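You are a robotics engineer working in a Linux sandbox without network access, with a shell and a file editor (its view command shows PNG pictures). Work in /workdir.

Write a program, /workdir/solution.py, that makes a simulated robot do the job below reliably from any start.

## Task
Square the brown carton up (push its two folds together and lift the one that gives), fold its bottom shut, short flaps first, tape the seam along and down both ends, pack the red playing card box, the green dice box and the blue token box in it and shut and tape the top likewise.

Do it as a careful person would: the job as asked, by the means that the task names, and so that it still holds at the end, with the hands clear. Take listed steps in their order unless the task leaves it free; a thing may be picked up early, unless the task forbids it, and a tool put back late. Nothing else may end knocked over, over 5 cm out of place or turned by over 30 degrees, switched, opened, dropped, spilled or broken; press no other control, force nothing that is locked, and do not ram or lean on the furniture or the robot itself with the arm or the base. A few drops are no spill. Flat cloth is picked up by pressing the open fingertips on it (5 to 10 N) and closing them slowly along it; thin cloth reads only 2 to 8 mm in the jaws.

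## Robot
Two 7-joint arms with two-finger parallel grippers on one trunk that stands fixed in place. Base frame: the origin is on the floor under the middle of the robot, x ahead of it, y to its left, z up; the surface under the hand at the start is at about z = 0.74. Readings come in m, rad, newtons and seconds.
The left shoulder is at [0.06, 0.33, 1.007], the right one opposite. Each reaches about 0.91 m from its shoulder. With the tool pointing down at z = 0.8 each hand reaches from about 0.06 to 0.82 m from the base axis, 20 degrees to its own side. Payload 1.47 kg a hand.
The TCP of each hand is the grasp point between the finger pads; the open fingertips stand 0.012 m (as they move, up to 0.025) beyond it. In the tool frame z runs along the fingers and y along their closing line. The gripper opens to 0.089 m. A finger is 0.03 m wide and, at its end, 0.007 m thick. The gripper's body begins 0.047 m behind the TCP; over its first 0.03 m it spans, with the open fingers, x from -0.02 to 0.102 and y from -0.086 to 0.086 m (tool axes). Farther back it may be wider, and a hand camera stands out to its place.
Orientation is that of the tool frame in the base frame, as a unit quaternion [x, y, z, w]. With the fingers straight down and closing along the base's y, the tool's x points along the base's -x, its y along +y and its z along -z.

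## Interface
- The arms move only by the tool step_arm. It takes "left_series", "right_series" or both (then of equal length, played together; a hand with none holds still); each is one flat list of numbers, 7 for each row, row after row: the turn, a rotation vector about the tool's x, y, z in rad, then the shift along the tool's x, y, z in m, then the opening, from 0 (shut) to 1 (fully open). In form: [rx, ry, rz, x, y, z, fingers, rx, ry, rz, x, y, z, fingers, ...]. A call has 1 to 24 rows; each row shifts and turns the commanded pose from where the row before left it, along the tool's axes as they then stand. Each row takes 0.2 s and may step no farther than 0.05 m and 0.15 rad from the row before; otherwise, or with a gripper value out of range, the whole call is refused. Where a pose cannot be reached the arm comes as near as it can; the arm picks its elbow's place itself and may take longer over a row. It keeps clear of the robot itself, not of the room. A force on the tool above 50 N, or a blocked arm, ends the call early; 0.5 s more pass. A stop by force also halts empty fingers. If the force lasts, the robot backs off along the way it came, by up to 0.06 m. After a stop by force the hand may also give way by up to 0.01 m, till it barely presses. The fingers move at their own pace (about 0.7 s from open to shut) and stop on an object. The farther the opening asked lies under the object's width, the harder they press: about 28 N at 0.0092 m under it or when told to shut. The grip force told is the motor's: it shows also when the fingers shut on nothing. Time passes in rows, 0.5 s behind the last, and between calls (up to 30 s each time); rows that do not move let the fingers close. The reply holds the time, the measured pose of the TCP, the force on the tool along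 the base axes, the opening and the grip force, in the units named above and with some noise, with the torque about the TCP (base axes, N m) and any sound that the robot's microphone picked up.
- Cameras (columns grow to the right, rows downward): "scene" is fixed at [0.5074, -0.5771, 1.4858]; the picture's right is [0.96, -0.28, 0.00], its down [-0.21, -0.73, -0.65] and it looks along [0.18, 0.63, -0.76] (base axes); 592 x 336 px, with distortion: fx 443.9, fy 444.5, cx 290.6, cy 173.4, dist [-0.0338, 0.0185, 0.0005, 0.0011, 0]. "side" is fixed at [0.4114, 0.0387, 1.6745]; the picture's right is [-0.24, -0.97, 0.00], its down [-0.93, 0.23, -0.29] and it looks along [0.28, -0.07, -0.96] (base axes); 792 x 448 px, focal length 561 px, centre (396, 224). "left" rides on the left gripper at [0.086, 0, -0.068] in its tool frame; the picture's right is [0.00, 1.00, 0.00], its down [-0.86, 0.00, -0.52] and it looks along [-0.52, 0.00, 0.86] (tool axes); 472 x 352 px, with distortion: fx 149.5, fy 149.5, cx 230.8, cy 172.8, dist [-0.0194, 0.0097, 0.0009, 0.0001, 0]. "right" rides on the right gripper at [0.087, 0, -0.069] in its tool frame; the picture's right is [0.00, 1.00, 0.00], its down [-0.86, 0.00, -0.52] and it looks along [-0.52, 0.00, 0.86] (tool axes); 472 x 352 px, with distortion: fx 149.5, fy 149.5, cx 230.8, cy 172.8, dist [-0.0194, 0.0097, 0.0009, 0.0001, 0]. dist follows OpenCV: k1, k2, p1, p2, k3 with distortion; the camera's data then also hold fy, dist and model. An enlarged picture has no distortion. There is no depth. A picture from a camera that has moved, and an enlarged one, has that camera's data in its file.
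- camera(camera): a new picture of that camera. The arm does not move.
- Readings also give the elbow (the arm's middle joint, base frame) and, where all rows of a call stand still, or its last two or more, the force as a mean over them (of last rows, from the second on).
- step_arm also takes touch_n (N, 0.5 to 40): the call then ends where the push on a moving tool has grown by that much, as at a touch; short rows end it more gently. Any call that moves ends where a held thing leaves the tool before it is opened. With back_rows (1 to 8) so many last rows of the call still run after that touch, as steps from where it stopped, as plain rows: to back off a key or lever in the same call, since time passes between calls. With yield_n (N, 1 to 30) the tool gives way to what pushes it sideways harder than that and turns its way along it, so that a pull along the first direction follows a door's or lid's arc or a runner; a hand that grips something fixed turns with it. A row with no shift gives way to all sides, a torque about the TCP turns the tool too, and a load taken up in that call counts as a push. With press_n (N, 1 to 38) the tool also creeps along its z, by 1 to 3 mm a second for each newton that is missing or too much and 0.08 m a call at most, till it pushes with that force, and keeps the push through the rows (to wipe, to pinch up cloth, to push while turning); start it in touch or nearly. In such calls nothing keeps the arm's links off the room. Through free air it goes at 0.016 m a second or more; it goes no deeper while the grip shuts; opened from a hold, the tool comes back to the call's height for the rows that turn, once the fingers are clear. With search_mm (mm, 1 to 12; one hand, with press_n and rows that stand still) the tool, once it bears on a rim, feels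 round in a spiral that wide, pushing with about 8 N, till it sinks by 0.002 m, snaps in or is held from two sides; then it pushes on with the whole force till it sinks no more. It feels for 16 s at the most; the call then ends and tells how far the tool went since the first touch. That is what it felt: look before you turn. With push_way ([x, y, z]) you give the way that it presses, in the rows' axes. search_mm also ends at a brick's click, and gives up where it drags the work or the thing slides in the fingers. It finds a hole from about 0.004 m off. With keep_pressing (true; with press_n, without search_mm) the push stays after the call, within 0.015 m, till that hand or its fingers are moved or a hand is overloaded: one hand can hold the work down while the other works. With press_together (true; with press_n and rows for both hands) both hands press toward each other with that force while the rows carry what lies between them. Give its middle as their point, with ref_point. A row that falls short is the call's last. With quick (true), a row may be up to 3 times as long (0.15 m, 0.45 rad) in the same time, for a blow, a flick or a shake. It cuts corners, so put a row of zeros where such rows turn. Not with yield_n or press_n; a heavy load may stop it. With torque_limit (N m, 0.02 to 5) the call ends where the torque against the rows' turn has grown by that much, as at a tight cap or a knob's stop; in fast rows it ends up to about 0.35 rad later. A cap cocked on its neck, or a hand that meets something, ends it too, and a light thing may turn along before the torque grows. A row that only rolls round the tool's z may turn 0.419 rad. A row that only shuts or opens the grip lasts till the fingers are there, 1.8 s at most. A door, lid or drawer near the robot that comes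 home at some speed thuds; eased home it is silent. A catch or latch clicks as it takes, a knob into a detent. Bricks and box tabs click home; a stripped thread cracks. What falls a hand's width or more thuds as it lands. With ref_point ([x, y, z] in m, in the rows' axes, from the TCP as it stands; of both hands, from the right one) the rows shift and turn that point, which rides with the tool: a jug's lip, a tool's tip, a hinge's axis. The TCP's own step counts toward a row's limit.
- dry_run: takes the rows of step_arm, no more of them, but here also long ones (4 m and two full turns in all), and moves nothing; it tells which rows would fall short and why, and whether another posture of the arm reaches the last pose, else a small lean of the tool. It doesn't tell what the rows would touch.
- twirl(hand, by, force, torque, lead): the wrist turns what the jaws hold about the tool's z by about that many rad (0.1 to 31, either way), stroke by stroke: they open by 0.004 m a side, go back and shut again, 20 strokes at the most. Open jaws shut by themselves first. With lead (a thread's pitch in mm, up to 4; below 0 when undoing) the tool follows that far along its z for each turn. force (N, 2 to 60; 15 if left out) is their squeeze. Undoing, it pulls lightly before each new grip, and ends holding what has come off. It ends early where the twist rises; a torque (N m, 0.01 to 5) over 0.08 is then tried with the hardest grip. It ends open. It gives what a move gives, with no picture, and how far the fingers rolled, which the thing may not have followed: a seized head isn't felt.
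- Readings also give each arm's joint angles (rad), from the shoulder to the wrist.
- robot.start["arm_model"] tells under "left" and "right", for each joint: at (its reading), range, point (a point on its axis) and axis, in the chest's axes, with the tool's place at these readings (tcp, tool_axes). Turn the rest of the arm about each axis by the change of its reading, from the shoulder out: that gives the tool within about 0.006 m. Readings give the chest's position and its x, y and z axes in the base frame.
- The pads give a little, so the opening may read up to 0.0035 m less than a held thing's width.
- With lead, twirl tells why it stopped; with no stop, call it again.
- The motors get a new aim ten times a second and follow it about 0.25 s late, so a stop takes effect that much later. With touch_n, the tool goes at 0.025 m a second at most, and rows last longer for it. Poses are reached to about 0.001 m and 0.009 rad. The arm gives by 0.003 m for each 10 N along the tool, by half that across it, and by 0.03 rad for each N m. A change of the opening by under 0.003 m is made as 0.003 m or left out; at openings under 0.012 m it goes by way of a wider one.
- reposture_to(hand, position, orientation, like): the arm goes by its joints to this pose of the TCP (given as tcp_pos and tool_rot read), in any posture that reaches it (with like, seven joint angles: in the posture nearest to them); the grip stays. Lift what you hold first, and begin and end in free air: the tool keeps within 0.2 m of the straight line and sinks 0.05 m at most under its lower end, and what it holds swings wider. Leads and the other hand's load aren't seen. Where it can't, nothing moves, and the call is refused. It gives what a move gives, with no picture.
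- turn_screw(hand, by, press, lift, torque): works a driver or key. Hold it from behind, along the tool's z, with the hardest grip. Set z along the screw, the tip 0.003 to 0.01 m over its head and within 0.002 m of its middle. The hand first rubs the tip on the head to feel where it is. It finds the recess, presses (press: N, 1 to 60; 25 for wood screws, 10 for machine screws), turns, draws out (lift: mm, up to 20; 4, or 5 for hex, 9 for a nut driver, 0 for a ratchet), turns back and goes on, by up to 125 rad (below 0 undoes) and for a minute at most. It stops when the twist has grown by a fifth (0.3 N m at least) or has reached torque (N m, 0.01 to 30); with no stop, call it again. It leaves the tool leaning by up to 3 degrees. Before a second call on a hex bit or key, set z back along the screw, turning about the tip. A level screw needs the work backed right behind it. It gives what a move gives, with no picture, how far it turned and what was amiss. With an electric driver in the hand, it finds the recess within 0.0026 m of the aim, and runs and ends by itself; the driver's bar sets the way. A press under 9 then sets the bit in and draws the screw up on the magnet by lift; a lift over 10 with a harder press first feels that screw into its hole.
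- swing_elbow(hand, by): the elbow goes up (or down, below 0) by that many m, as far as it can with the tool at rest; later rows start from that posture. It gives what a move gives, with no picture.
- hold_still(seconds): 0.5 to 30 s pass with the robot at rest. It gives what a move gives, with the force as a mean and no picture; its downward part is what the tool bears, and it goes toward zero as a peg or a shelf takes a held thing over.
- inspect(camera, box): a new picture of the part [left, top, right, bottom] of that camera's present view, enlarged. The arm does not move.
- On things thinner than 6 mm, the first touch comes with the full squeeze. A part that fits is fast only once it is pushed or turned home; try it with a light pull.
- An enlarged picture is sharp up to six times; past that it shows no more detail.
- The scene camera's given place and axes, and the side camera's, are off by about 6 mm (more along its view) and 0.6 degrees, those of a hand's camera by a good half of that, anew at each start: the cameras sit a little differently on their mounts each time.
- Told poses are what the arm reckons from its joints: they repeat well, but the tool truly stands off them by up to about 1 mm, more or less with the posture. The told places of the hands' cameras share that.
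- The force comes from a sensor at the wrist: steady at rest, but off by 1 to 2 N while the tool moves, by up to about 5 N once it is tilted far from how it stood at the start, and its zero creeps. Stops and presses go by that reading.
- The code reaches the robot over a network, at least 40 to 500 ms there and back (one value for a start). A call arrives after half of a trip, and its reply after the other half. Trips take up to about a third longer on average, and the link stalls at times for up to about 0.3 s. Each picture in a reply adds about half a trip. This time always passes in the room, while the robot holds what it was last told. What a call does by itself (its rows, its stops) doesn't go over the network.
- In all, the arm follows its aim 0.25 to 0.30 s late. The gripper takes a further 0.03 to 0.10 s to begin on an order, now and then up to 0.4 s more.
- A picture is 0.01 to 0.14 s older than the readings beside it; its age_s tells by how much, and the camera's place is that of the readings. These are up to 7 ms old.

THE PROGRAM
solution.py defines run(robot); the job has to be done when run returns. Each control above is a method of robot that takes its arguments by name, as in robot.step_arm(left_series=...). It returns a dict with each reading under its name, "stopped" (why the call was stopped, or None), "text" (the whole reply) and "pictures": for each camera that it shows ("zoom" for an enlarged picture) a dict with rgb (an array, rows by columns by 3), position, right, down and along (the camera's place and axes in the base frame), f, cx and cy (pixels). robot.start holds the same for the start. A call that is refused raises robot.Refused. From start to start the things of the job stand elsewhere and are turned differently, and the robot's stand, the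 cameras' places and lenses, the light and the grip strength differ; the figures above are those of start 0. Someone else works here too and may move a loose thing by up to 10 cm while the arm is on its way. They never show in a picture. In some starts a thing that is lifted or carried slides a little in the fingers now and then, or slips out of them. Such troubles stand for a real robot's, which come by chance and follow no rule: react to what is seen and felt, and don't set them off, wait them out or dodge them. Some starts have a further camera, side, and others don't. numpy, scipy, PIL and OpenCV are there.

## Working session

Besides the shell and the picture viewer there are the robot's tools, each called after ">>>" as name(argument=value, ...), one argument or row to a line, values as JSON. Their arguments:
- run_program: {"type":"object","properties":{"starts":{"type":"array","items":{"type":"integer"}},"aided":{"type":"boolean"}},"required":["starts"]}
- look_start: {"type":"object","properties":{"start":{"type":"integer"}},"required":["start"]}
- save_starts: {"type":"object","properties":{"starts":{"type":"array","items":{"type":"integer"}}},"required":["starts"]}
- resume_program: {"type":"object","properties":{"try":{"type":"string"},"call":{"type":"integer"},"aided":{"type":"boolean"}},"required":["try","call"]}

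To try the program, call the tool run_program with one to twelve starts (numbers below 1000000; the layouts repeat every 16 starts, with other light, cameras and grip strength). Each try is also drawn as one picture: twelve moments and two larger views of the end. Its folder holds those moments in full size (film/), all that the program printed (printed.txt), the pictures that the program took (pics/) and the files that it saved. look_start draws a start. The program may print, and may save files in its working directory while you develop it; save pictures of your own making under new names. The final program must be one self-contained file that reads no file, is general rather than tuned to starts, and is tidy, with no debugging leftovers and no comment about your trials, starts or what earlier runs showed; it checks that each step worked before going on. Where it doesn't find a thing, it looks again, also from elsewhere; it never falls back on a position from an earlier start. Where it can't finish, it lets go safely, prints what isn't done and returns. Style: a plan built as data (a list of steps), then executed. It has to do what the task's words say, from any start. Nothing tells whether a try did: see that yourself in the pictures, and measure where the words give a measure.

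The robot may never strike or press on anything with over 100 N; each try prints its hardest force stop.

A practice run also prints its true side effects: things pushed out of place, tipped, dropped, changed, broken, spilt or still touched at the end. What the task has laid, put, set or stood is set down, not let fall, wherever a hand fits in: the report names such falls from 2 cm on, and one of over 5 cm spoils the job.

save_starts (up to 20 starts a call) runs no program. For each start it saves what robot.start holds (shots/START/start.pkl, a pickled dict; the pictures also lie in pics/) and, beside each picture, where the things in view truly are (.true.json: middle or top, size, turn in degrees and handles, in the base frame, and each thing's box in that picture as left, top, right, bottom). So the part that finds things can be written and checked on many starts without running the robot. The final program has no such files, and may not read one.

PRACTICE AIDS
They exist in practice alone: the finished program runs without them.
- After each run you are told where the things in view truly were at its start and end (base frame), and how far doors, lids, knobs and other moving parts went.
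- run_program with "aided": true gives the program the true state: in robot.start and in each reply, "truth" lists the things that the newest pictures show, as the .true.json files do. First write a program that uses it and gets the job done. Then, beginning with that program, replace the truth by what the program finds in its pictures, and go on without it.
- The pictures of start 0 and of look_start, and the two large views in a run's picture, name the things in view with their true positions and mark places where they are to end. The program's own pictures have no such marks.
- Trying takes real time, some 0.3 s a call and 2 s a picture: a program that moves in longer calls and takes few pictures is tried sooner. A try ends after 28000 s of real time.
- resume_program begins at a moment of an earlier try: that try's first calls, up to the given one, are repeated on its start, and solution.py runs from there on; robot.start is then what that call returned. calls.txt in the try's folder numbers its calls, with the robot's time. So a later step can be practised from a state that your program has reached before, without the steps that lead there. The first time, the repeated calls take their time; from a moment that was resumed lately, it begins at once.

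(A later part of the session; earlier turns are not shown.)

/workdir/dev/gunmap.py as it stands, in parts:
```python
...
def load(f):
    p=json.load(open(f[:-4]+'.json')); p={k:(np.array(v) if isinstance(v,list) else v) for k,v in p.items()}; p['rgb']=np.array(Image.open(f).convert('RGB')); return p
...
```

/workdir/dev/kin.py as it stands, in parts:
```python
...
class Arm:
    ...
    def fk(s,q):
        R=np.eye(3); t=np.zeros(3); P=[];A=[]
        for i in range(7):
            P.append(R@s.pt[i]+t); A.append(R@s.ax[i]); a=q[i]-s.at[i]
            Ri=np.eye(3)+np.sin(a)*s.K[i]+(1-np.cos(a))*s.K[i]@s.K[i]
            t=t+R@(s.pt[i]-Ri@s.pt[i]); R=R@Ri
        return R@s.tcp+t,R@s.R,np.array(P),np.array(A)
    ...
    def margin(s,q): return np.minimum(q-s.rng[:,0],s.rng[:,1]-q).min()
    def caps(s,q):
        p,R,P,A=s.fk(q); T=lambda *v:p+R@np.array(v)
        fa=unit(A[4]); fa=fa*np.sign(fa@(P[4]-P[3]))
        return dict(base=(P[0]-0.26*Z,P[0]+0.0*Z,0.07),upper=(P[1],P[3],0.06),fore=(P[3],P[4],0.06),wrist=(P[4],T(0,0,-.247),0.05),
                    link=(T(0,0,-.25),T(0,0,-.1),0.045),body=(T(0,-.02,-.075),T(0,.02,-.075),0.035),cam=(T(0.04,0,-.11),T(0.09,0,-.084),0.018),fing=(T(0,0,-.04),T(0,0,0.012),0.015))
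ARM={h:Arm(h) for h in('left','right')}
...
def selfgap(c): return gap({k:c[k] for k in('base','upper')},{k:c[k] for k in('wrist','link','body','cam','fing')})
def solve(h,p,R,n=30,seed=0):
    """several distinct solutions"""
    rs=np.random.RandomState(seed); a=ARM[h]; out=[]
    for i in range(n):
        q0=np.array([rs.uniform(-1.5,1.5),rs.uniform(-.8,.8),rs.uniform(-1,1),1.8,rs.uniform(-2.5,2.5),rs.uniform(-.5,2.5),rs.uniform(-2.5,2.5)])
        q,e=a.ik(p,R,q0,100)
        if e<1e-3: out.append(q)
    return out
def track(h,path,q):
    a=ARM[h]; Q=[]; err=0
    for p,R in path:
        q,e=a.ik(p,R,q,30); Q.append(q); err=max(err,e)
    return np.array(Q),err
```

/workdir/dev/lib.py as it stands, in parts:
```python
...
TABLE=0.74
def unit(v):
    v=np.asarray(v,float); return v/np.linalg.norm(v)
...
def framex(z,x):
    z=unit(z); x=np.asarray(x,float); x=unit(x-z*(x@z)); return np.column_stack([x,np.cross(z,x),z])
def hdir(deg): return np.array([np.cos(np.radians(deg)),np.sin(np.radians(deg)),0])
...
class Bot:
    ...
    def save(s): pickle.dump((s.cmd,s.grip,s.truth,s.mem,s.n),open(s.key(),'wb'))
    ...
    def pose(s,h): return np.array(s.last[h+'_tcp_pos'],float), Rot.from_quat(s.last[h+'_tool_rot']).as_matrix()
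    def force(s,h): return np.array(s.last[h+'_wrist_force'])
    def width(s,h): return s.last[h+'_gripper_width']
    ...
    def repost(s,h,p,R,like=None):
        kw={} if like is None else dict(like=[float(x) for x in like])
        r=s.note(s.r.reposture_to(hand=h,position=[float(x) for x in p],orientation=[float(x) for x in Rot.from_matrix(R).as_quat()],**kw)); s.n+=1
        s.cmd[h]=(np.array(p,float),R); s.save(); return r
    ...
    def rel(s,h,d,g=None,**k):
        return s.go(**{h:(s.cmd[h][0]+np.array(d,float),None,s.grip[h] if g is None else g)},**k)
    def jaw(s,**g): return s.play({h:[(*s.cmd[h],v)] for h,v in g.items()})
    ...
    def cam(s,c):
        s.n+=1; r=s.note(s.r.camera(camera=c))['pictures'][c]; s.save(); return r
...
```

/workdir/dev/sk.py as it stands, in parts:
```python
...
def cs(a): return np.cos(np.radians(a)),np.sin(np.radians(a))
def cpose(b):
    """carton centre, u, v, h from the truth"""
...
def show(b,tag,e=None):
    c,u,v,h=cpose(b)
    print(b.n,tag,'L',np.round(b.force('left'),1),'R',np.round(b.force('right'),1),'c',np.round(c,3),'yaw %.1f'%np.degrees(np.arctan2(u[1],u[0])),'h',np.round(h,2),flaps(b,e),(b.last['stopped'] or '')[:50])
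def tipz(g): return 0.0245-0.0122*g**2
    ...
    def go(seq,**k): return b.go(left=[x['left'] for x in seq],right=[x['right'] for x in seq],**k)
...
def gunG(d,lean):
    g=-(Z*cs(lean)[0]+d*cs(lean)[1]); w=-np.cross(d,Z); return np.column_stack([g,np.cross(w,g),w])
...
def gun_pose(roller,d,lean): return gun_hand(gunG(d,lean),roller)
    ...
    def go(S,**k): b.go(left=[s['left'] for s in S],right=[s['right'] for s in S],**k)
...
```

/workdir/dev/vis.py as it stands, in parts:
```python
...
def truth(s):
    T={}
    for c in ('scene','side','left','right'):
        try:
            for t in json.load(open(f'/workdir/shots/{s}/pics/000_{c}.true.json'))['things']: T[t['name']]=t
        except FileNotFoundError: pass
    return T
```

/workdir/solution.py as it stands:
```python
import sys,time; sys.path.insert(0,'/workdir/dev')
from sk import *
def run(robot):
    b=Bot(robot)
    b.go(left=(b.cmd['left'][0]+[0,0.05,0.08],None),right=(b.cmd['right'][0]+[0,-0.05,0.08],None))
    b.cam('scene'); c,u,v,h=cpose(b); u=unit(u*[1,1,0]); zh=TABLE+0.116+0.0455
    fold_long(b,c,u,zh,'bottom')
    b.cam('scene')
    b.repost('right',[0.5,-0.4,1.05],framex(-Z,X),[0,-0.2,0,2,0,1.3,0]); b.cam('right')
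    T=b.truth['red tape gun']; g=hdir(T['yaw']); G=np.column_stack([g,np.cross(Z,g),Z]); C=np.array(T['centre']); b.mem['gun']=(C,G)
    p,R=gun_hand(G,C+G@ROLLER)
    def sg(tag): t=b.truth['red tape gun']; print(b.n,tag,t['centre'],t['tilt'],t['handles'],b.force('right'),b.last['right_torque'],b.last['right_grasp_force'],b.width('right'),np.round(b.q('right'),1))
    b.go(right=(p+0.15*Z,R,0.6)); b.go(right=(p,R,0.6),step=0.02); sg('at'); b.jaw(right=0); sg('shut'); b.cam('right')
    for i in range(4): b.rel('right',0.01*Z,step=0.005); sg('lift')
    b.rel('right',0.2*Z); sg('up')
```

```bash
cd /workdir; ls; ls dev runs; cat runs/029_start9/printed.txt | tail -40; tail -30 runs/029_start9/calls.txt | cut -c1-200
```

```text
dev
m.png
m_scene0.png
m_scene1.png
m_side0.png
m_side1.png
m_side2.png
m_side3.png
pics
runs
shots
solution.py
start0
dev:
__pycache__
gunmap.py
kin.py
layouts.py
lib.py
mont.py
sk.py
st
t_tape.py
vis.py

runs:
002_start15
003_start15
004_start15
005_start15
006_start9
007_start9
008_start9
009_start9
010_start9
011_start9
012_start9
013_start9
014_start9
015_start4
016_start4
017_start4
018_start4
019_start4
020_start9
021_start9
022_start9
023_start9
024_start9
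025_start9
026_start9
027_start9
028_start9
029_start9
78 30 L [-4.6  4.6  0.1] R [ 5.8 -4.5  0.2] c [ 0.549 -0.121  0.857] yaw -108.6 h [ 0. -0. -1.] bb=20.1 fb=21.2 lb=89.7 lw=92.6 rb=95.7 
79 60 L [-4.8  2.8  3.2] R [ 6.2 -2.3  3. ] c [ 0.549 -0.122  0.856] yaw -117.3 h [-0. -0. -1.] bb=50.1 fb=48.4 lb=89.7 lw=92.6 rb=95.7 
80 80 L [-3.9  0.1  4.5] R [ 4.8 -0.4  4.4] c [ 0.549 -0.122  0.856] yaw -118.5 h [-0. -0. -1.] bb=73.1 fb=72.8 lb=89.7 lw=90.0 rb=95.7 
81 shut L [-1.5  1.1  4. ] R [3.3 0.1 4.5] c [ 0.549 -0.122  0.856] yaw -118.5 h [-0. -0. -1.] bb=87.9 fb=88.5 lb=89.7 lw=89.8 rb=95.7 
82 press L [-2.4  2.4  7. ] R [ 3.4 -0.1  4.3] c [ 0.55  -0.122  0.856] yaw -118.5 h [-0. -0. -1.] bb=88.3 fb=90.3 lb=90.0 lw=89.8 rb=95.7 
83 right off L [-1.2  1.3  7.2] R [ 0.9 -0.3 -0.1] c [ 0.55  -0.122  0.856] yaw -118.6 h [-0. -0. -1.] bb=87.3 fb=90.3 lb=90.0 lw=89.8 rb=95.7 
88 at [0.72, -0.455, 0.769] 0 [[0.625, -0.456, 0.769]] [ 0.1  1.5 -0.2] [-0.19, -0.04, -0.14] 0.0 0.0531 [-0.3  0.6  0.2  2.1  0.3 -0.2 -0.3]
89 shut [0.72, -0.454, 0.769] 0 [[0.625, -0.454, 0.769]] [ 0.   0.4 -0.2] [-0.17, -0.09, -0.25] 23.8 0.0221 [-0.3  0.6  0.2  2.1  0.3 -0.2 -0.3]
91 lift [0.72, -0.454, 0.776] 3 [[0.626, -0.455, 0.781]] [ 0.1  1.  -4.4] [-0.22, 0.21, -0.14] 24.5 0.0221 [-0.3  0.6  0.1  2.1  0.3 -0.2 -0.3]
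92 lift [0.721, -0.453, 0.785] 7 [[0.627, -0.454, 0.796]] [ 0.   1.4 -4.3] [-0.22, 0.13, -0.08] 23.9 0.0221 [-0.3  0.6  0.1  2.2  0.3 -0.2 -0.3]
93 lift [0.721, -0.454, 0.792] 9 [[0.627, -0.455, 0.808]] [ 0.   1.2 -4.5] [-0.21, 0.23, -0.14] 24.0 0.0221 [-0.3  0.5  0.1  2.2  0.3 -0.2 -0.3]
94 lift [0.722, -0.454, 0.802] 11 [[0.629, -0.455, 0.819]] [ 0.3  1.3 -4.8] [-0.2, 0.29, -0.13] 23.9 0.0221 [-0.3  0.5  0.1  2.2  0.3 -0.1 -0.3]
95 up [0.721, -0.454, 1.001] 11 [[0.628, -0.455, 1.019]] [ 0.2  1.6 -4.6] [-0.23, 0.28, -0.15] 24.0 0.0221 [-0.1  0.1 -0.1  2.1  0.1  0.4 -0.1]
69 156.4 s step_arm
70 157.9 s step_arm
71 161.2 s step_arm
72 164.5 s step_arm
73 165.9 s step_arm
74 167.4 s step_arm
75 170.9 s step_arm
76 172.1 s step_arm
77 173.4 s step_arm
78 173.5 s camera
79 177.1 s step_arm
80 178.5 s step_arm
81 180.6 s step_arm
82 183.1 s step_arm
83 185.1 s step_arm
84 187.6 s step_arm
85 189.1 s step_arm
86 190.4 s step_arm
87 190.5 s camera
88 192.8 s reposture_to
89 193.0 s camera
90 195.0 s step_arm
91 197.3 s step_arm
92 198.6 s step_arm
93 198.7 s camera
94 199.8 s step_arm
95 200.9 s step_arm
96 202.0 s step_arm
97 203.1 s step_arm
98 204.9 s step_arm
```

View /workdir/start0/pics/000_scene.png

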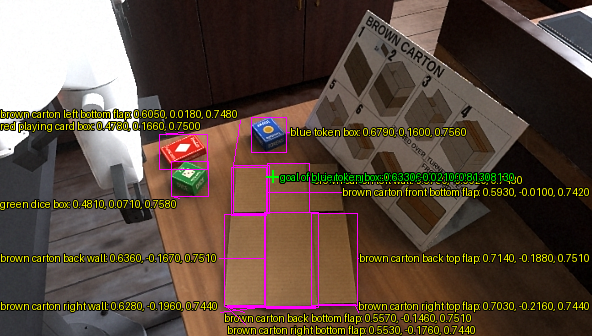

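```bash
cd /workdir; ls runs/029_start9 runs/029_start9/film runs/029_start9/pics; cat dev/kin.py; cat dev/vis.py; cat dev/mont.py
```

```text
runs/029_start9:
calls.txt
film
film.png
pics
printed.txt
solution.py

runs/029_start9/film:
00_130s.png
01_142s.png
02_150s.png
03_150s.png
04_161s.png
05_171s.png
06_174s.png
07_183s.png
08_191s.png
09_191s.png
10_201s.png
11_205s.png

runs/029_start9/pics:
109_scene.json
109_scene.png
119_scene.json
119_scene.png
121_right.json
121_right.png
125_right.json
125_right.png
import sys; sys.path.insert(0,'/workdir/dev')
from lib import *
_st=pickle.load(open('/workdir/shots/0/start.pkl','rb'))
CH=np.array([0,0,1.007])
def skew(a): return np.array([[0,-a[2],a[1]],[a[2],0,-a[0]],[-a[1],a[0],0]])
class Arm:
    def __init__(s,h):
        m=_st['arm_model'][h]; s.h=h; s.at=np.array(m['at']); s.rng=np.array(m['range']); s.pt=np.array(m['point'])+CH
        s.ax=np.array([unit(a) for a in m['axis']]); s.tcp=np.array(m['tcp'])+CH
        U,_,V=np.linalg.svd(np.array(m['tool_axes']).T); s.R=U@V; s.K=[skew(a) for a in s.ax]
    def fk(s,q):
        R=np.eye(3); t=np.zeros(3); P=[];A=[]
        for i in range(7):
            P.append(R@s.pt[i]+t); A.append(R@s.ax[i]); a=q[i]-s.at[i]
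            Ri=np.eye(3)+np.sin(a)*s.K[i]+(1-np.cos(a))*s.K[i]@s.K[i]
            t=t+R@(s.pt[i]-Ri@s.pt[i]); R=R@Ri
        return R@s.tcp+t,R@s.R,np.array(P),np.array(A)
    def ik(s,p,R,q,it=60,pref=None,w=0.0):
        q=np.array(q,float)
        for _ in range(it):
            p0,R0,P,A=s.fk(q); e=np.r_[p-p0,0.3*rv(R@R0.T)]
            if np.linalg.norm(e)<2e-4 and _>2: break
            J=np.vstack([np.cross(A,p0-P).T,0.3*A.T]); Ji=J.T@np.linalg.inv(J@J.T+1e-4*np.eye(6))
            d=Ji@e; N=np.eye(7)-Ji@J
            g=np.maximum(0,s.rng[:,0]+0.4-q)-np.maximum(0,q-s.rng[:,1]+0.4)
            if pref is not None: g=g+w*(pref-q)
            d+=0.3*N@g
            d*=min(1,0.3/np.abs(d).max()); q=np.clip(q+d,s.rng[:,0],s.rng[:,1])
        p0,R0,P,A=s.fk(q)
        return q,np.linalg.norm(np.r_[p-p0,0.3*rv(R@R0.T)])
    def margin(s,q): return np.minimum(q-s.rng[:,0],s.rng[:,1]-q).min()
    def caps(s,q):
        p,R,P,A=s.fk(q); T=lambda *v:p+R@np.array(v)
        fa=unit(A[4]); fa=fa*np.sign(fa@(P[4]-P[3]))
        return dict(base=(P[0]-0.26*Z,P[0]+0.0*Z,0.07),upper=(P[1],P[3],0.06),fore=(P[3],P[4],0.06),wrist=(P[4],T(0,0,-.247),0.05),
                    link=(T(0,0,-.25),T(0,0,-.1),0.045),body=(T(0,-.02,-.075),T(0,.02,-.075),0.035),cam=(T(0.04,0,-.11),T(0.09,0,-.084),0.018),fing=(T(0,0,-.04),T(0,0,0.012),0.015))
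ARM={h:Arm(h) for h in('left','right')}
def segd(a,b,c,d):
    u=b-a; v=d-c; w=a-c; A=u@u+1e-12;B=u@v;C=v@v+1e-12;D=u@w;E=v@w; den=A*C-B*B
    s=np.clip((B*E-C*D)/den,0,1) if den>1e-12 else 0
    t=np.clip((B*s+E)/C,0,1); s=np.clip((B*t-D)/A,0,1)
    return np.linalg.norm(w+s*u-t*v)
def gap(A,B,skip=()):
    return min((segd(a[0],a[1],b[0],b[1])-a[2]-b[2],i,j) for i,a in A.items() for j,b in B.items() if (i,j) not in skip)
def selfgap(c): return gap({k:c[k] for k in('base','upper')},{k:c[k] for k in('wrist','link','body','cam','fing')})
def solve(h,p,R,n=30,seed=0):
    """several distinct solutions"""
    rs=np.random.RandomState(seed); a=ARM[h]; out=[]
    for i in range(n):
        q0=np.array([rs.uniform(-1.5,1.5),rs.uniform(-.8,.8),rs.uniform(-1,1),1.8,rs.uniform(-2.5,2.5),rs.uniform(-.5,2.5),rs.uniform(-2.5,2.5)])
        q,e=a.ik(p,R,q0,100)
        if e<1e-3: out.append(q)
    return out
def track(h,path,q):
    a=ARM[h]; Q=[]; err=0
    for p,R in path:
        q,e=a.ik(p,R,q,30); Q.append(q); err=max(err,e)
    return np.array(Q),err
import numpy as np, cv2, pickle, json
def project(pic,P):
    d=np.asarray(P,float)-pic['position']; z=d@np.array(pic['along']); z=np.where(z<1e-3,1e-3,z)
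    x=d@np.array(pic['right'])/z; y=d@np.array(pic['down'])/z
    if pic.get('dist') is not None:
        k1,k2,p1,p2,k3=pic['dist']; r=x*x+y*y; s=1+k1*r+k2*r*r+k3*r**3
        x,y=x*s+2*p1*x*y+p2*(r+2*x*x), y*s+p1*(r+2*y*y)+2*p2*x*y
    return np.stack([pic['cx']+pic['f']*x, pic['cy']+pic.get('fy',pic['f'])*y],-1)
def ortho(pic,z,x0,x1,y0,y1,res):
    xs=np.arange(x1,x0,-res); ys=np.arange(y1,y0,-res)
    P=np.stack(np.broadcast_arrays(xs[:,None],ys[None,:],z),-1)
    uv=project(pic,P).astype(np.float32)
    return cv2.remap(pic['rgb'],uv[...,0],uv[...,1],cv2.INTER_LINEAR)
def truth(s):
    T={}
    for c in ('scene','side','left','right'):
        try:
            for t in json.load(open(f'/workdir/shots/{s}/pics/000_{c}.true.json'))['things']: T[t['name']]=t
        except FileNotFoundError: pass
    return T
import sys,glob
from PIL import Image
def mont(fs,cols=2,out='/workdir/m.png',scale=1.0):
    ims=[Image.open(f).convert('RGB') for f in fs]
    ims=[i.resize((int(i.width*scale),int(i.height*scale)),Image.LANCZOS) for i in ims]
    w=max(i.width for i in ims);h=max(i.height for i in ims)
    rows=(len(ims)+cols-1)//cols
    W=Image.new('RGB',(w*cols,h*rows))
    for k,i in enumerate(ims): W.paste(i,((k%cols)*w,(k//cols)*h))
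    W.save(out)
if __name__=='__main__':
    cols=int(sys.argv[1]);scale=float(sys.argv[2]);mont(sys.argv[3:],cols,scale=scale)
```

```bash
cd /workdir; python dev/mont.py 2 1.0 runs/029_start9/film/11_205s.png runs/029_start9/pics/119_scene.png runs/029_start9/pics/121_right.png runs/029_start9/pics/125_right.png; python - <<'E'
import pickle
s=pickle.load(open('/workdir/shots/9/start.pkl','rb'))
print(s['text'][:3000])
import json
for t in json.load(open('/workdir/shots/9/pics/000_scene.true.json'))['things']: print(t)
E
```

```text
t: 0.0
left_tcp_pos: [0.4266, 0.179, 1.0159]
left_tool_rot: [0.0, 1.0, 0.0, 0.0]
left_wrist_force: [0.0, 0.0, 0.0]
left_torque: [0.0, 0.0, 0.0]
left_gripper_width: 0.0888
left_grasp_force: 0.0
left_joint angles: [1.276, -0.393, -0.763, 2.171, -0.281, 1.272, -2.505]
left_elbow: [0.072, 0.4152, 1.2919]
right_tcp_pos: [0.5346, -0.2283, 0.9837]
right_tool_rot: [0.0, 1.0, 0.001, 0.0]
right_wrist_force: [0.0, 0.0, 0.0]
right_torque: [0.0, 0.0, 0.0]
right_gripper_width: 0.0888
right_grasp_force: 0.1
right_joint angles: [2.032, -0.787, -1.429, 1.887, -0.785, 1.445, -2.358]
right_elbow: [0.1969, -0.488, 1.219]
chest position: [0.0001, 0.0001, 1.0071]
chest axes: [[1.0, 0.0003, 0.0], [-0.0003, 1.0, 0.0], [0.0, 0.0, 1.0]]
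{'name': 'brown carton', 'centre': [0.554, -0.09, 0.742], 'size': [0.2, 0.091, 0.004], 'yaw': -97.0, 'tilt': 0, 'foot_top_z': [0.74, 0.743]}
{'name': 'red playing card box', 'centre': [0.437, 0.085, 0.75], 'size': [0.058, 0.089, 0.02], 'yaw': 177.0, 'tilt': 0, 'foot_top_z': [0.74, 0.76], 'box': [261, 135, 299, 163]}
{'name': 'brown carton inside', 'top': [0.515, -0.085, 0.813], 'size': [0.188, 0.128], 'yaw': -97.0}
{'name': 'green dice box', 'centre': [0.586, 0.078, 0.758], 'size': [0.052, 0.055, 0.036], 'yaw': -167.0, 'tilt': 0, 'foot_top_z': [0.74, 0.776], 'box': [305, 159, 334, 188]}
{'name': 'blue token box', 'centre': [0.704, 0.138, 0.756], 'size': [0.055, 0.07, 0.032], 'yaw': 75.0, 'tilt': 0, 'foot_top_z': [0.74, 0.772], 'box': [354, 167, 391, 201]}
{'name': 'brown carton back wall', 'centre': [0.536, -0.229, 0.751], 'moves': 'turns', 'axis': [-0.99, 0.13, 0.0], 'pivot': [0.523, -0.328, 0.749], 'now': 178.0, 'shut_open': [90.0, 0.0], 'box': [155, 200, 259, 272]}
{'name': 'brown carton back bottom flap', 'centre': [0.455, -0.219, 0.751], 'handles': [[0.424, -0.247, 0.751]], 'moves': 'turns', 'axis': [-0.13, -0.99, 0.0], 'pivot': [0.491, -0.223, 0.751], 'now': 0.0, 'shut_open': [90.0, 0.0], 'box': [144, 184, 235, 241]}
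{'name': 'brown carton back top flap', 'centre': [0.616, -0.24, 0.751], 'handles': [[0.643, -0.243, 0.751]], 'moves': 'turns', 'axis': [0.13, 0.99, 0.0], 'pivot': [0.581, -0.235, 0.751], 'now': 0.0, 'shut_open': [90.0, 0.0], 'box': [176, 223, 276, 296]}
{'name': 'brown carton right top flap', 'centre': [0.609, -0.269, 0.744], 'handles': [[0.636, -0.272, 0.744]], 'moves': 'turns', 'axis': [-0.13, -0.99, 0.03], 'pivot': [0.573, -0.264, 0.744], 'now': -0.0, 'shut_open': [90.0, 0.0], 'box': [177, 259, 252, 295]}
{'name': 'brown carton left wall', 'centre': [0.558, -0.06, 0.748], 'moves': 'turns', 'axis': [-0.99, 0.13, 0.0], 'pivot': [0.549, -0.13, 0.749], 'now': 2.0, 'shut_open': [90.0, 0.0], 'box': [237, 177, 306, 222]}
{'name': 'brown carton front bottom flap', 'centre': [0.473, -0.08, 0.742], 'handles': [[0.45, -0.044, 0.742]], 'moves': 'turns', 'axis': [0.13, 0.99, 0.0], 'pivot': [0.509, -0.084, 0.742], 'now': 0.0, 'shut_open': [90.0, 0.0], 'box': [222, 185, 236, 200]}
{'name': 'brown carton front top flap', 'centre': [0.635, -0.101, 0.742], 'handles': [[0.662, -0.104, 0.742]], 'moves': 'turns', 'axis': [-0.13, -0.99, 0.0], 'pivot': [0.599, -0.096, 0.742], 'now': 0.0, 'shut_open': [90.0, 0.0], 'box': [254, 215, 325, 261]}
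{'name': 'brown carton left bottom flap', 'centre': [0.481, -0.05, 0.748], 'handles': [[0.451, -0.069, 0.749]], 'moves': 'turns', 'axis': [-0.13, -0.99, 0.03], 'pivot': [0.516, -0.055, 0.748], 'now': 0.0, 'shut_open': [90.0, 0.0], 'box': [223, 163, 283, 200]}
{'name': 'brown carton left top flap', 'centre': [0.635, -0.07, 0.748], 'handles': [[0.662, -0.074, 0.748]], 'moves': 'turns', 'axis': [0.13, 0.99, -0.03], 'pivot': [0.599, -0.066, 0.748], 'now': 0.0, 'shut_open': [90.0, 0.0], 'box': [258, 196, 324, 242]}
{'name': 'red tape gun', 'centre': [0.72, -0.455, 0.769], 'size': [0.307, 0.125, 0.058], 'yaw': -10.0, 'tilt': 0, 'foot_top_z': [0.74, 0.798], 'handles': [[0.625, -0.456, 0.769]], 'box': [111, 296, 194, 348]}
{'name': 'valve spool', 'centre': [0.561, -0.615, 0.764], 'size': [0.016, 0.064, 0.016], 'yaw': -87.0, 'tilt': 0, 'foot_top_z': [0.756, 0.772]}
```

View /workdir/m.png

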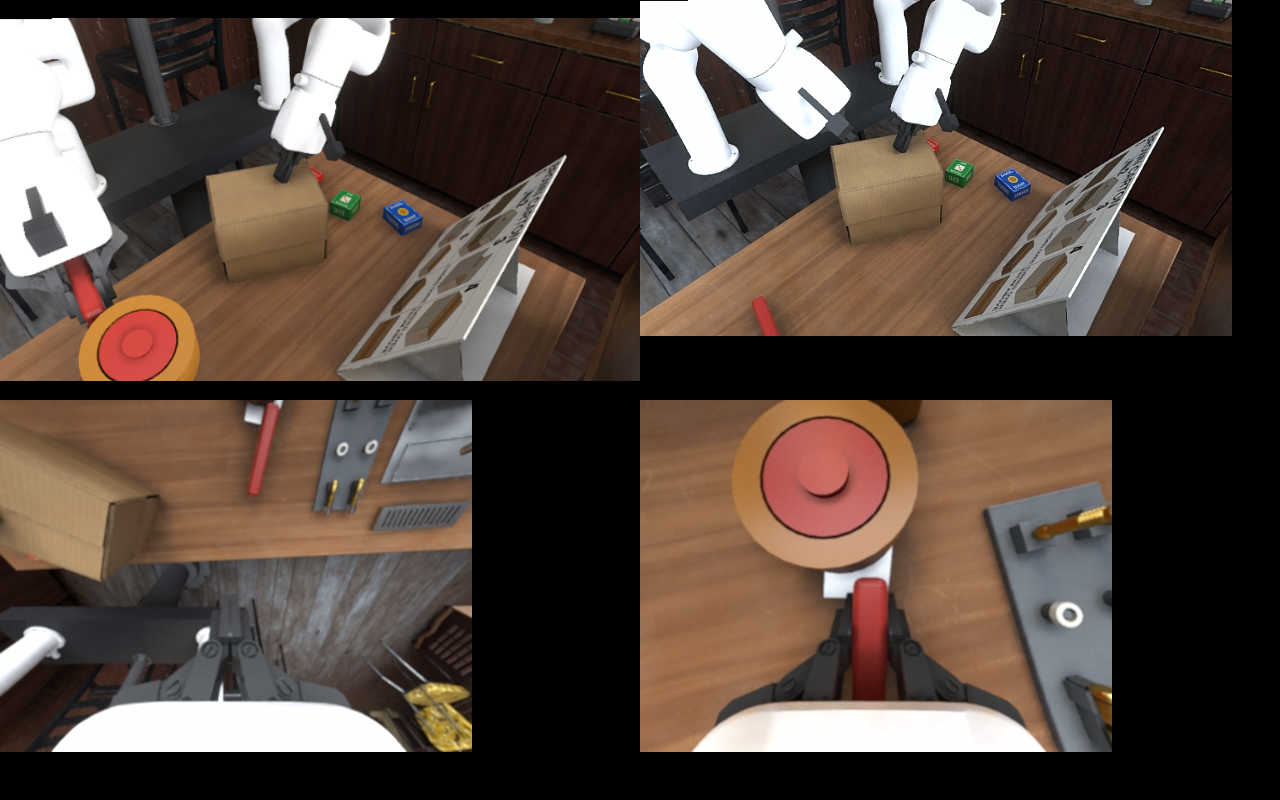

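```bash
cd /workdir
cat dev/t_tape.py; cat > dev/t2.py <<'E'
from kin import *
import sk
from sk import cs,gunG
sk.TAU=46
def path(c,d,top=0.9033,l0=-15):
    P=[]
    for s,z,l in ((-.13,-.05,l0),(-.1155,-.05,l0),(-.1155,0,l0),(-.1035,.012,l0+5),(-.05,.012,10),(0,.012,25),(.05,.012,35),(.1035,.012,45),(.1155,0,48),(.1155,-.05,48),(.1155,-.05,35)):
        P.append(sk.gun_pose(np.array([c[0],c[1],top+z])+s*d,d,l))
    return P
for c,yaw in (((.55,-.122),61.4),((.55,-.122),83),((.55,-.122),105)):
    P=path(c,hdir(yaw)); print('yaw',yaw,'p0',P[0][0],'pN',P[-2][0])
    res=[]
    for q in solve('right',*P[0],n=25):
        Q,e=track('right',P,q); A=ARM['right']
        res.append((round(e,4),-round(min(A.margin(x) for x in Q),2),round(min(selfgap(A.caps(x))[0] for x in Q),3),np.round(Q[0],1),np.round(Q[-2],1),np.round(A.fk(Q[-2])[2][3],2)))
    res.sort(key=lambda r:(r[0]>0.002,r[1]))
    for r in res[:4]: print('  ',r)
E
cd dev; python t2.py
```

```text
from kin import *
import multiprocessing as mp
def gun_pose(roller,d,lean,tilt=0,gg=-0.058,cam=1):
    g=-(Z*np.cos(np.radians(lean))+d*np.sin(np.radians(lean))); z=np.cross(d,Z); w=-z; n=np.cross(w,g)
    G=np.column_stack([g,n,w]); t=np.radians(tilt)
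    return np.array(roller)+G@(np.array([gg,-.016,.0025])-ROLLER), framex(z*np.cos(t)+g*np.sin(t),cam*g), G
def path(c,d,top):
    W=[(-.1155,-.05,-24),(-.1155,0,-24),(-.1035,.012,-12),(-.07,.012,-4),(-.035,.012,5),(0,.012,14),(.035,.012,24),(.07,.012,34),(.1035,.012,44),(.1155,0,48),(.1155,-.05,48)]
    return [(np.array([c[0],c[1],top])+a*d+b*Z,l) for a,b,l in W]
def best(c,yaw,tilt,top,cam):
    d=hdir(yaw); W=path(c,d,top); PP=[gun_pose(r,d,l,tilt,cam=cam) for r,l in W]; best=(-1,)
    for rev in (1,-1):
      for q in solve('right',*PP[::rev][0][:2],n=5):
        Q,e=track('right',[x[:2] for x in PP[::rev]],q); Q=Q[::rev]
        if e>2e-3: continue
        m=min(ARM['right'].margin(q) for q in Q); sg=9; jump=np.abs(np.diff(Q,axis=0)).max()
        for q,(r,l),(p,R,G) in zip(Q,W,PP):
            cp=ARM['right'].caps(q); gun={'h':(r+G@(np.array([-.14,-.016,0])-ROLLER),r+G@(np.array([-.03,-.016,0])-ROLLER),0.02)}
            sg=min(sg,selfgap(cp)[0],gap(gun,{k:cp[k] for k in('base','upper','fore')})[0])
        sc=min(m/4,sg,0.1)-max(0,jump-0.5)*0.1
        if sc>best[0]: best=(sc,m,sg,jump,Q)
    return best
SP=[(0.44,-0.32),(0.44,-0.15),(0.55,-0.25),(0.6,-0.05),(0.5,-0.05)]
def job(a):
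    yaw,tilt=a; return f'{yaw:4d} {tilt:2d} '+' '.join('%5.0f'%max(-99,1e3*min(max(best(c,yaw,tilt,top,cam)[0] for cam in(1,-1)) for top in(0.84,0.905))) for c in SP)
if __name__=='__main__':
    for l in mp.Pool(2).imap(job,[(y,t) for y in (75,90,105,120,150,180,210,240,270) for t in (0,25,45)]): print(l,flush=True)
yaw 61.4 p0 [ 0.4449 -0.3095  1.0371] pN [0.663  0.0905 1.0124]
   (np.float64(0.1082), np.float64(-0.43), np.float64(0.141), array([ 1.2, -1.2, -0.7,  2.7, -1.4,  1.2, -1.5]), array([ 1.2,  1.3, -1.1,  0.6, -0. ,  1.7, -2.5]), array([ 0.22, -0.09,  1.07]))
   (np.float64(0.1087), np.float64(-0.43), np.float64(0.14), array([ 1.1, -1.1, -0.7,  2.7, -1.4,  1.1, -1.5]), array([ 1.2,  1.3, -1.1,  0.6, -0. ,  1.7, -2.5]), array([ 0.22, -0.09,  1.07]))
   (np.float64(0.1082), np.float64(-0.43), np.float64(0.141), array([ 1.2, -1.2, -0.7,  2.7, -1.4,  1.2, -1.5]), array([ 1.2,  1.3, -1.1,  0.6, -0. ,  1.7, -2.5]), array([ 0.22, -0.09,  1.07]))
   (np.float64(0.109), np.float64(-0.42), np.float64(0.139), array([ 1. , -1.1, -0.6,  2.7, -1.3,  1.1, -1.5]), array([ 1.2,  1.3, -1.1,  0.6, -0. ,  1.7, -2.5]), array([ 0.22, -0.09,  1.07]))
yaw 83 p0 [ 0.5213 -0.3351  1.0371] pN [0.5768 0.1172 1.0124]
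   (np.float64(0.001), np.float64(-0.43), np.float64(0.185), array([ 1.1, -1.1, -1. ,  2.5, -1.4,  0.7, -2. ]), array([ 1.3,  1.1, -0.8,  0.7, -0.4,  1.5, -2.5]), array([ 0.17, -0.07,  1.11]))
   (np.float64(0.002), np.float64(-0.42), np.float64(0.163), array([ 0.5, -0.6, -0.6,  2.7, -0.5,  0.2, -2.6]), array([ 1. ,  1. ,  0.2,  0.7, -1.2,  1.8, -2.3]), array([ 0.21, -0.1 ,  1.11]))
   (np.float64(0.0018), np.float64(-0.42), np.float64(0.165), array([ 0.6, -0.6, -0.7,  2.6, -0.6,  0.2, -2.5]), array([ 1. ,  1. ,  0.1,  0.7, -1.1,  1.7, -2.3]), array([ 0.2 , -0.09,  1.12]))
   (np.float64(0.0019), np.float64(-0.42), np.float64(0.165), array([ 0.6, -0.6, -0.6,  2.6, -0.6,  0.2, -2.5]), array([ 1. ,  1. ,  0.1,  0.7, -1.1,  1.8, -2.3]), array([ 0.2 , -0.09,  1.12]))
yaw 105 p0 [ 0.6032 -0.3303  1.0371] pN [0.4853 0.1098 1.0124]
   (np.float64(0.0001), np.float64(-0.49), np.float64(0.23), array([ 1.6, -1.4, -1.2,  2.2, -1.4,  0.9, -2.6]), array([ 2. ,  0.7, -1.1,  1.7, -0.6,  0.9, -2.4]), array([ 0.03, -0.13,  1.22]))
   (np.float64(0.0), np.float64(-0.41), np.float64(0.228), array([ 1.5, -1.1, -1.3,  2.2, -1.2,  0.7, -2.6]), array([ 1.7,  0.5, -0.8,  1.7, -0.8,  1.1, -2.3]), array([ 0.07, -0.15,  1.24]))
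   (np.float64(0.0001), np.float64(-0.15), np.float64(0.223), array([ 1.4, -0.8, -1.3,  2.3, -0.7,  0.4, -2.9]), array([ 1.4,  0.4, -0.4,  1.7, -1. ,  1.2, -2.2]), array([ 0.1 , -0.17,  1.25]))
   (np.float64(0.0001), np.float64(-0.15), np.float64(0.223), array([ 1.4, -0.8, -1.3,  2.3, -0.7,  0.4, -2.9]), array([ 1.4,  0.4, -0.4,  1.7, -1. ,  1.2, -2.2]), array([ 0.1 , -0.17,  1.25]))
```

```bash
cd /workdir; cat runs/026_start9/solution.py; cat runs/028_start9/solution.py; sed -n 48,80p runs/028_start9/calls.txt | tr '\n' ';'; cat runs/028_start9/printed.txt | tail -12
```

```text
import sys,time; sys.path.insert(0,'/workdir/dev')
from sk import *
def run(robot):
    b=Bot(robot)
    b.rel('right',0.1*Z); b.cam('scene'); b.ready()
    c,u,v,h=cpose(b); show(b,'start'); u=unit(u*[1,1,0])
    roll(b,c,u,0.1035,0.0735,0.116,90)
    b.cam('scene'); c,u,v,h=cpose(b); u=unit(u*[1,1,0]); zh=TABLE+0.116+0.041
    def both(phi,gap=0,r=0.048): return dict(left=flap_tool(c,-u,0.10175,zh,phi,r,20,0.45,gap),right=flap_tool(c,u,0.10175,zh,phi,r,20,0.45,gap))
    def sweep(a0,a1):
        S=[both(a) for a in np.linspace(a0,a1,int(abs(a1-a0)/10)+1)]
        b.go(left=[s['left'] for s in S],right=[s['right'] for s in S],step=0.01,hold=2); show(b,a1,'bottom')
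    b.go(**both(0,0.02,0.09)); b.go(**both(0,0.01))
    sweep(0,20); sweep(20,50); sweep(50,90); sweep(90,120); sweep(120,100); sweep(100,80); sweep(80,60);  sweep(60,40)
    b.go(**both(40,0.05)); show(b,'off','bottom'); b.cam('left'); b.cam('scene')
import sys,time; sys.path.insert(0,'/workdir/dev')
from sk import *
def run(robot):
    b=Bot(robot)
    c,u,v,h=cpose(b); u=unit(u*[1,1,0]); zh=TABLE+0.116+0.041
    def both(phi,gap=0,r=0.045):
        t=np.interp(phi,[90,150],[20,10]); return dict(left=flap_tool(c,-u,0.10175,zh,phi,r,t,0.45,gap),right=flap_tool(c,u,0.10175,zh,phi,r,t,0.45,gap))
    def sweep(a0,a1):
        S=[both(a) for a in np.linspace(a0,a1,int(abs(a1-a0)/10)+1)]
        b.go(left=[s['left'] for s in S],right=[s['right'] for s in S],step=0.01,hold=2); show(b,a1,'bottom')
    for i in range(2): b.note(robot.hold_still(seconds=8)); show(b,'held','bottom')
    sweep(120,55); sweep(55,135); sweep(135,145); sweep(145,55); sweep(55,145); sweep(145,155);  sweep(155,165); sweep(165,60)
    b.go(**both(40,0.05)); show(b,'off','bottom'); b.note(robot.hold_still(seconds=20)); show(b,'later','bottom')
48 96.6 s step_arm;49 98.5 s step_arm;50 99.8 s step_arm;51 99.9 s camera;52 102.6 s reposture_to;53 105.4 s reposture_to;54 109.9 s step_arm;55 111.6 s step_arm;56 113.4 s step_arm;57 117.3 s step_arm;58 119.0 s step_arm;59 120.0 s step_arm;60 120.1 s camera;61 125.1 s step_arm;62 126.2 s step_arm;63 128.0 s step_arm;64 130.5 s step_arm;65 133.0 s step_arm;66 141.6 s hold_still;67 150.2 s hold_still;68 153.3 s step_arm;69 156.4 s step_arm;70 157.9 s step_arm;71 161.2 s step_arm;72 164.5 s step_arm;73 165.9 s step_arm;74 167.4 s step_arm;75 170.9 s step_arm;76 172.1 s step_arm;77 192.8 s hold_still;64 held L [0.8 2.1 3.4] R [ 0.3 -2.7  6.4] c [ 0.55  -0.122  0.856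] yaw -96.9 h [-0. -0. -1.] bb=0.0 fb=-0.5 lb=90.4 lw=90.1 rb=89.7 
64 held L [0.9 2.1 3.2] R [ 0.5 -2.5  6.3] c [ 0.55  -0.122  0.856] yaw -96.9 h [-0. -0. -1.] bb=0.0 fb=-0.5 lb=90.5 lw=90.1 rb=89.9 
65 55 L [-0.1  0.9 -0.3] R [ 0.5 -0.1 -0.4] c [ 0.55  -0.118  0.856] yaw -97.0 h [-0. -0. -1.] bb=0.0 fb=-1.3 lb=59.8 lw=89.1 rb=59.8 
66 135 L [ 0.8 -0.4  3.9] R [0.7 1.6 3.8] c [ 0.55  -0.118  0.856] yaw -96.7 h [-0. -0. -1.] bb=0.0 fb=-1.3 lb=128.7 lw=89.1 rb=140.3 
67 145 L [ 0.3 -1.1  2.6] R [0.1 1.9 2.6] c [ 0.55  -0.118  0.856] yaw -96.7 h [-0. -0. -1.] bb=0.0 fb=-1.3 lb=137.9 lw=89.1 rb=151.0 
68 55 L [-0.3  0.3 -0.3] R [ 0.5  0.3 -0.2] c [ 0.55  -0.119  0.856] yaw -97.0 h [-0. -0. -1.] bb=-0.4 fb=-1.3 lb=74.4 lw=89.0 rb=81.7 
69 145 L [-0.1 -2.5  1.8] R [1.2 2.  2.4] c [ 0.55  -0.12   0.856] yaw -97.0 h [-0. -0. -1.] bb=-0.4 fb=-1.5 lb=141.3 lw=89.0 rb=149.8 
70 155 L [-0.7 -1.6  3.1] R [1.2 2.8 1.7] c [ 0.55  -0.12   0.856] yaw -97.0 h [-0. -0. -1.] bb=-0.4 fb=-1.6 lb=150.8 lw=89.2 rb=159.5 
71 165 L [ 0.6 -2.2  1.9] R [0.1 3.1 1.5] c [ 0.55  -0.119  0.856] yaw -97.0 h [-0. -0. -1.] bb=-0.4 fb=-1.5 lb=160.2 lw=89.3 rb=169.9 
72 60 L [0.1 0.  0. ] R [ 0.7  0.  -0.2] c [ 0.55  -0.12   0.856] yaw -96.9 h [-0. -0. -1.] bb=-0.5 fb=-1.5 lb=89.8 lw=89.2 rb=95.8 
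73 off L [ 0.1  0.4 -0.4] R [ 0.7  0.1 -0.3] c [ 0.55  -0.12   0.856] yaw -96.9 h [-0. -0. -1.] bb=-0.5 fb=-1.5 lb=89.8 lw=89.2 rb=95.8 
73 later L [ 0.2  0.  -0.1] R [ 0.6  0.2 -0.2] c [ 0.55  -0.12   0.856] yaw -96.9 h [-0. -0. -1.] bb=-0.5 fb=-1.5 lb=89.8 lw=89.2 rb=95.8 
```

```bash
cd /workdir; cat >> dev/sk.py <<'E'

# ---- context 3
def hull(g):
    w=0.0444*g; t=tipz(g)
    return np.array([(sx*0.015,sy*(w+y),t-z) for sx in(1,-1) for sy in(1,-1) for y,z in((0,0),(0.006,0),(0.0125,0.009))])
def touch(R,g,pt,n,gap=0.0):
    P=hull(g)@R.T; h=P@n; m=h.min(); w=np.exp(-(h-m)/0.002); q=w@P/w.sum()
    return np.array(pt)-q+n*(q@n-m+gap),R,g
def lean(out,t): return framex(-Z*cs(t)[0]-out*cs(t)[1],out)
def on_flap(c,out,half,zh,phi,r,R,g,gap=0.0,off=0):
    co,si=cs(phi); return touch(R,g,np.array([c[0],c[1],zh])+half*out+r*(Z*co-out*si)+off,out*co+Z*si,0.00175+gap)
def two(b,S,**k): return b.go(left=[s['left'] for s in S],right=[s['right'] for s in S],**k)
def yawof(u): return np.degrees(np.arctan2(u[1],u[0]))
def roll2(b,c,y0,z0,c1,y1,z1,ang,half=0.1035,beta=35,g=0.65,bite=0.004):
    az0=-ang/2
    def hands(k,z,gap,g=g):
        u=hdir(y0+(y1-y0)*k); f=np.cross(Z,u); az=az0+ang*k; cc=np.r_[np.array(c[:2])*(1-k)+np.array(c1[:2])*k,TABLE+z]
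        e=Z*cs(az)[0]+f*cs(az)[1]; out={}
        for hd,s in(('left',-1),('right',1)):
            R=framex(-s*u*cs(beta)[0]-e*cs(beta)[1],e); out[hd]=(cc+s*u*(half+gap)-R@np.array([0.015,0,tipz(g)]),R,g)
        return out
    two(b,[hands(0,z0+.12,0.06),hands(0,z0,0.025)]); two(b,[hands(0,z0,0.002),hands(0,z0,-bite)],step=0.006,hold=1); show(b,'squeezed','x')
    two(b,[hands(k,z0*cs(90*k)[0]+z1*cs(90*k)[1]+0.015,-bite) for k in np.linspace(0,1,13)],step=0.02,turn=0.14)
    two(b,[hands(1,z1,-bite)],step=0.004,hold=1)
    b.strict=False; two(b,[hands(1,z1,0.004,g+.1)],step=0.004); b.strict=True; two(b,[hands(1,z1,0.03),hands(1,z1+.1,0.07)],step=0.02); show(b,'free','x')
def fold_short(b,c,u,zh,e):
    def both(phi,gap=0,r=0.045):
        t=np.interp(phi,[90,150],[20,10]); return {h:on_flap(c,s*u,0.10175,zh,phi,r,lean(s*u,t),0.45,gap) for h,s in(('left',-1),('right',1))}
    two(b,[both(0,0.02,0.1),both(0,0.01)])
    two(b,[both(a) for a in range(0,166,11)],step=0.012,hold=1); show(b,'short in',e)
    two(b,[both(a) for a in range(155,79,-15)]+[both(70,0.05)],step=0.012); show(b,'short out',e)
def crease_long(b,c,u,zh,e):
    f=np.cross(Z,u)
    def both(phi,gap=0,r=0.045): return {h:on_flap(c,s*f,0.07175,zh,phi,r,lean(s*u,32),0,gap) for h,s in(('left',-1),('right',1))}
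    two(b,[both(0,0.02,0.11),both(0,0.012)])
    for a0,a1 in((0,50),(50,90)): two(b,[both(a) for a in range(a0,a1+1,10)],step=0.01,hold=2); show(b,a1,e)
    two(b,[both(a) for a in range(80,29,-10)]+[both(30,0.02,0.1)],step=0.012); show(b,'long out',e)
def hold_seam(b,c,u,top,e,s=-0.06,t=25):
    R=lean(-u,t); at=lambda z,g:touch(R,g,np.array([c[0],c[1],top+z])+s*u,Z)
    b.go(left=[at(0.09,0.75),at(0.045,0.75)]); b.go(left=[at(0.02,0.65),at(0.0,0.5)],step=0.005,hold=1); show(b,'seam',e)
    b.go(left=[at(-0.002,0.3),at(-0.003,0.2)],step=0.005,hold=3); show(b,'seam2',e)
def grab_gun(b,tau=46,gg=-0.055):
    T=b.truth['red tape gun']; g=hdir(T['yaw']); n=np.cross(Z,g); C=np.array(T['centre']); G=np.column_stack([g,n,Z]); b.mem['gun']=(C,G)
    R=framex(-Z*cs(tau)[0]+g*cs(tau)[1],g); p=C+G@np.array([gg,-0.016,0.0025]); b.mem['gunpick']=(p,R)
    b.go(right=[(p+0.12*Z,R,0.55),(p+0.02*Z,R,0.55)]); b.go(right=(p,R,0.55),step=0.005,hold=2); sg(b,'at'); b.jaw(right=0)
    b.rel('right',0.03*Z,step=0.006); sg(b,'lift'); b.rel('right',0.22*Z); sg(b,'up')
def sg(b,tag):
    t=b.truth['red tape gun']; print(b.n,tag,t['centre'],t['tilt'],t['handles'],b.force('right'),b.last['right_torque'],b.last['right_grasp_force'],b.width('right'),np.round(b.q('right'),1))
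def inhand(b):
    """gun axes and roller in the tool frame"""
    t=b.truth['red tape gun']; p,R=b.pose('right'); C=R.T@(np.array(t['centre'])-p); H=R.T@(np.array(t['handles'][0])-p)
    g=unit((C-H)*[1,0,1]); n=np.array([0,-1.,0]); G=np.column_stack([g,n,np.cross(g,n)])
    print('   inhand tau %.1f'%np.degrees(np.arctan2(g[2],g[0])),'C',C,'H',H,'grip',-G.T@C); return G,C+G@ROLLER
def gun_at(b,roller,d,l):
    Gh,rh=b.mem['inhand']; R=gunG(d,l)@Gh.T; return np.array(roller)-R@rh,R,0
E
cat > solution.py <<'E'
import sys,time; sys.path.insert(0,'/workdir/dev')
from sk import *
def run(robot):
    b=Bot(robot)
    c,u,v,h=cpose(b); show(b,'start')
    roll2(b,c,yawof(u),0.0735,(0.52,-0.14),-72,0.116,90)
    b.cam('scene'); c,u,v,h=cpose(b); u=unit(u*[1,1,0])
    fold_short(b,c,u,TABLE+0.116+0.041,'bottom')
    crease_long(b,c,u,TABLE+0.116+0.0455,'bottom')
    b.repost('right',[0.5,-0.42,1.05],framex(-Z,X),[0,-0.2,0,2,0,1.3,0]); b.cam('scene'); c,u,v,h=cpose(b); u=unit(u*[1,1,0]); b.mem['c']=(c,u)
    hold_seam(b,c,u,TABLE+0.116+0.04725,'bottom'); b.cam('left'); b.cam('right')
    grab_gun(b); b.cam('right'); b.mem['inhand']=inhand(b); b.save()
E
```

```text
(no output)
```

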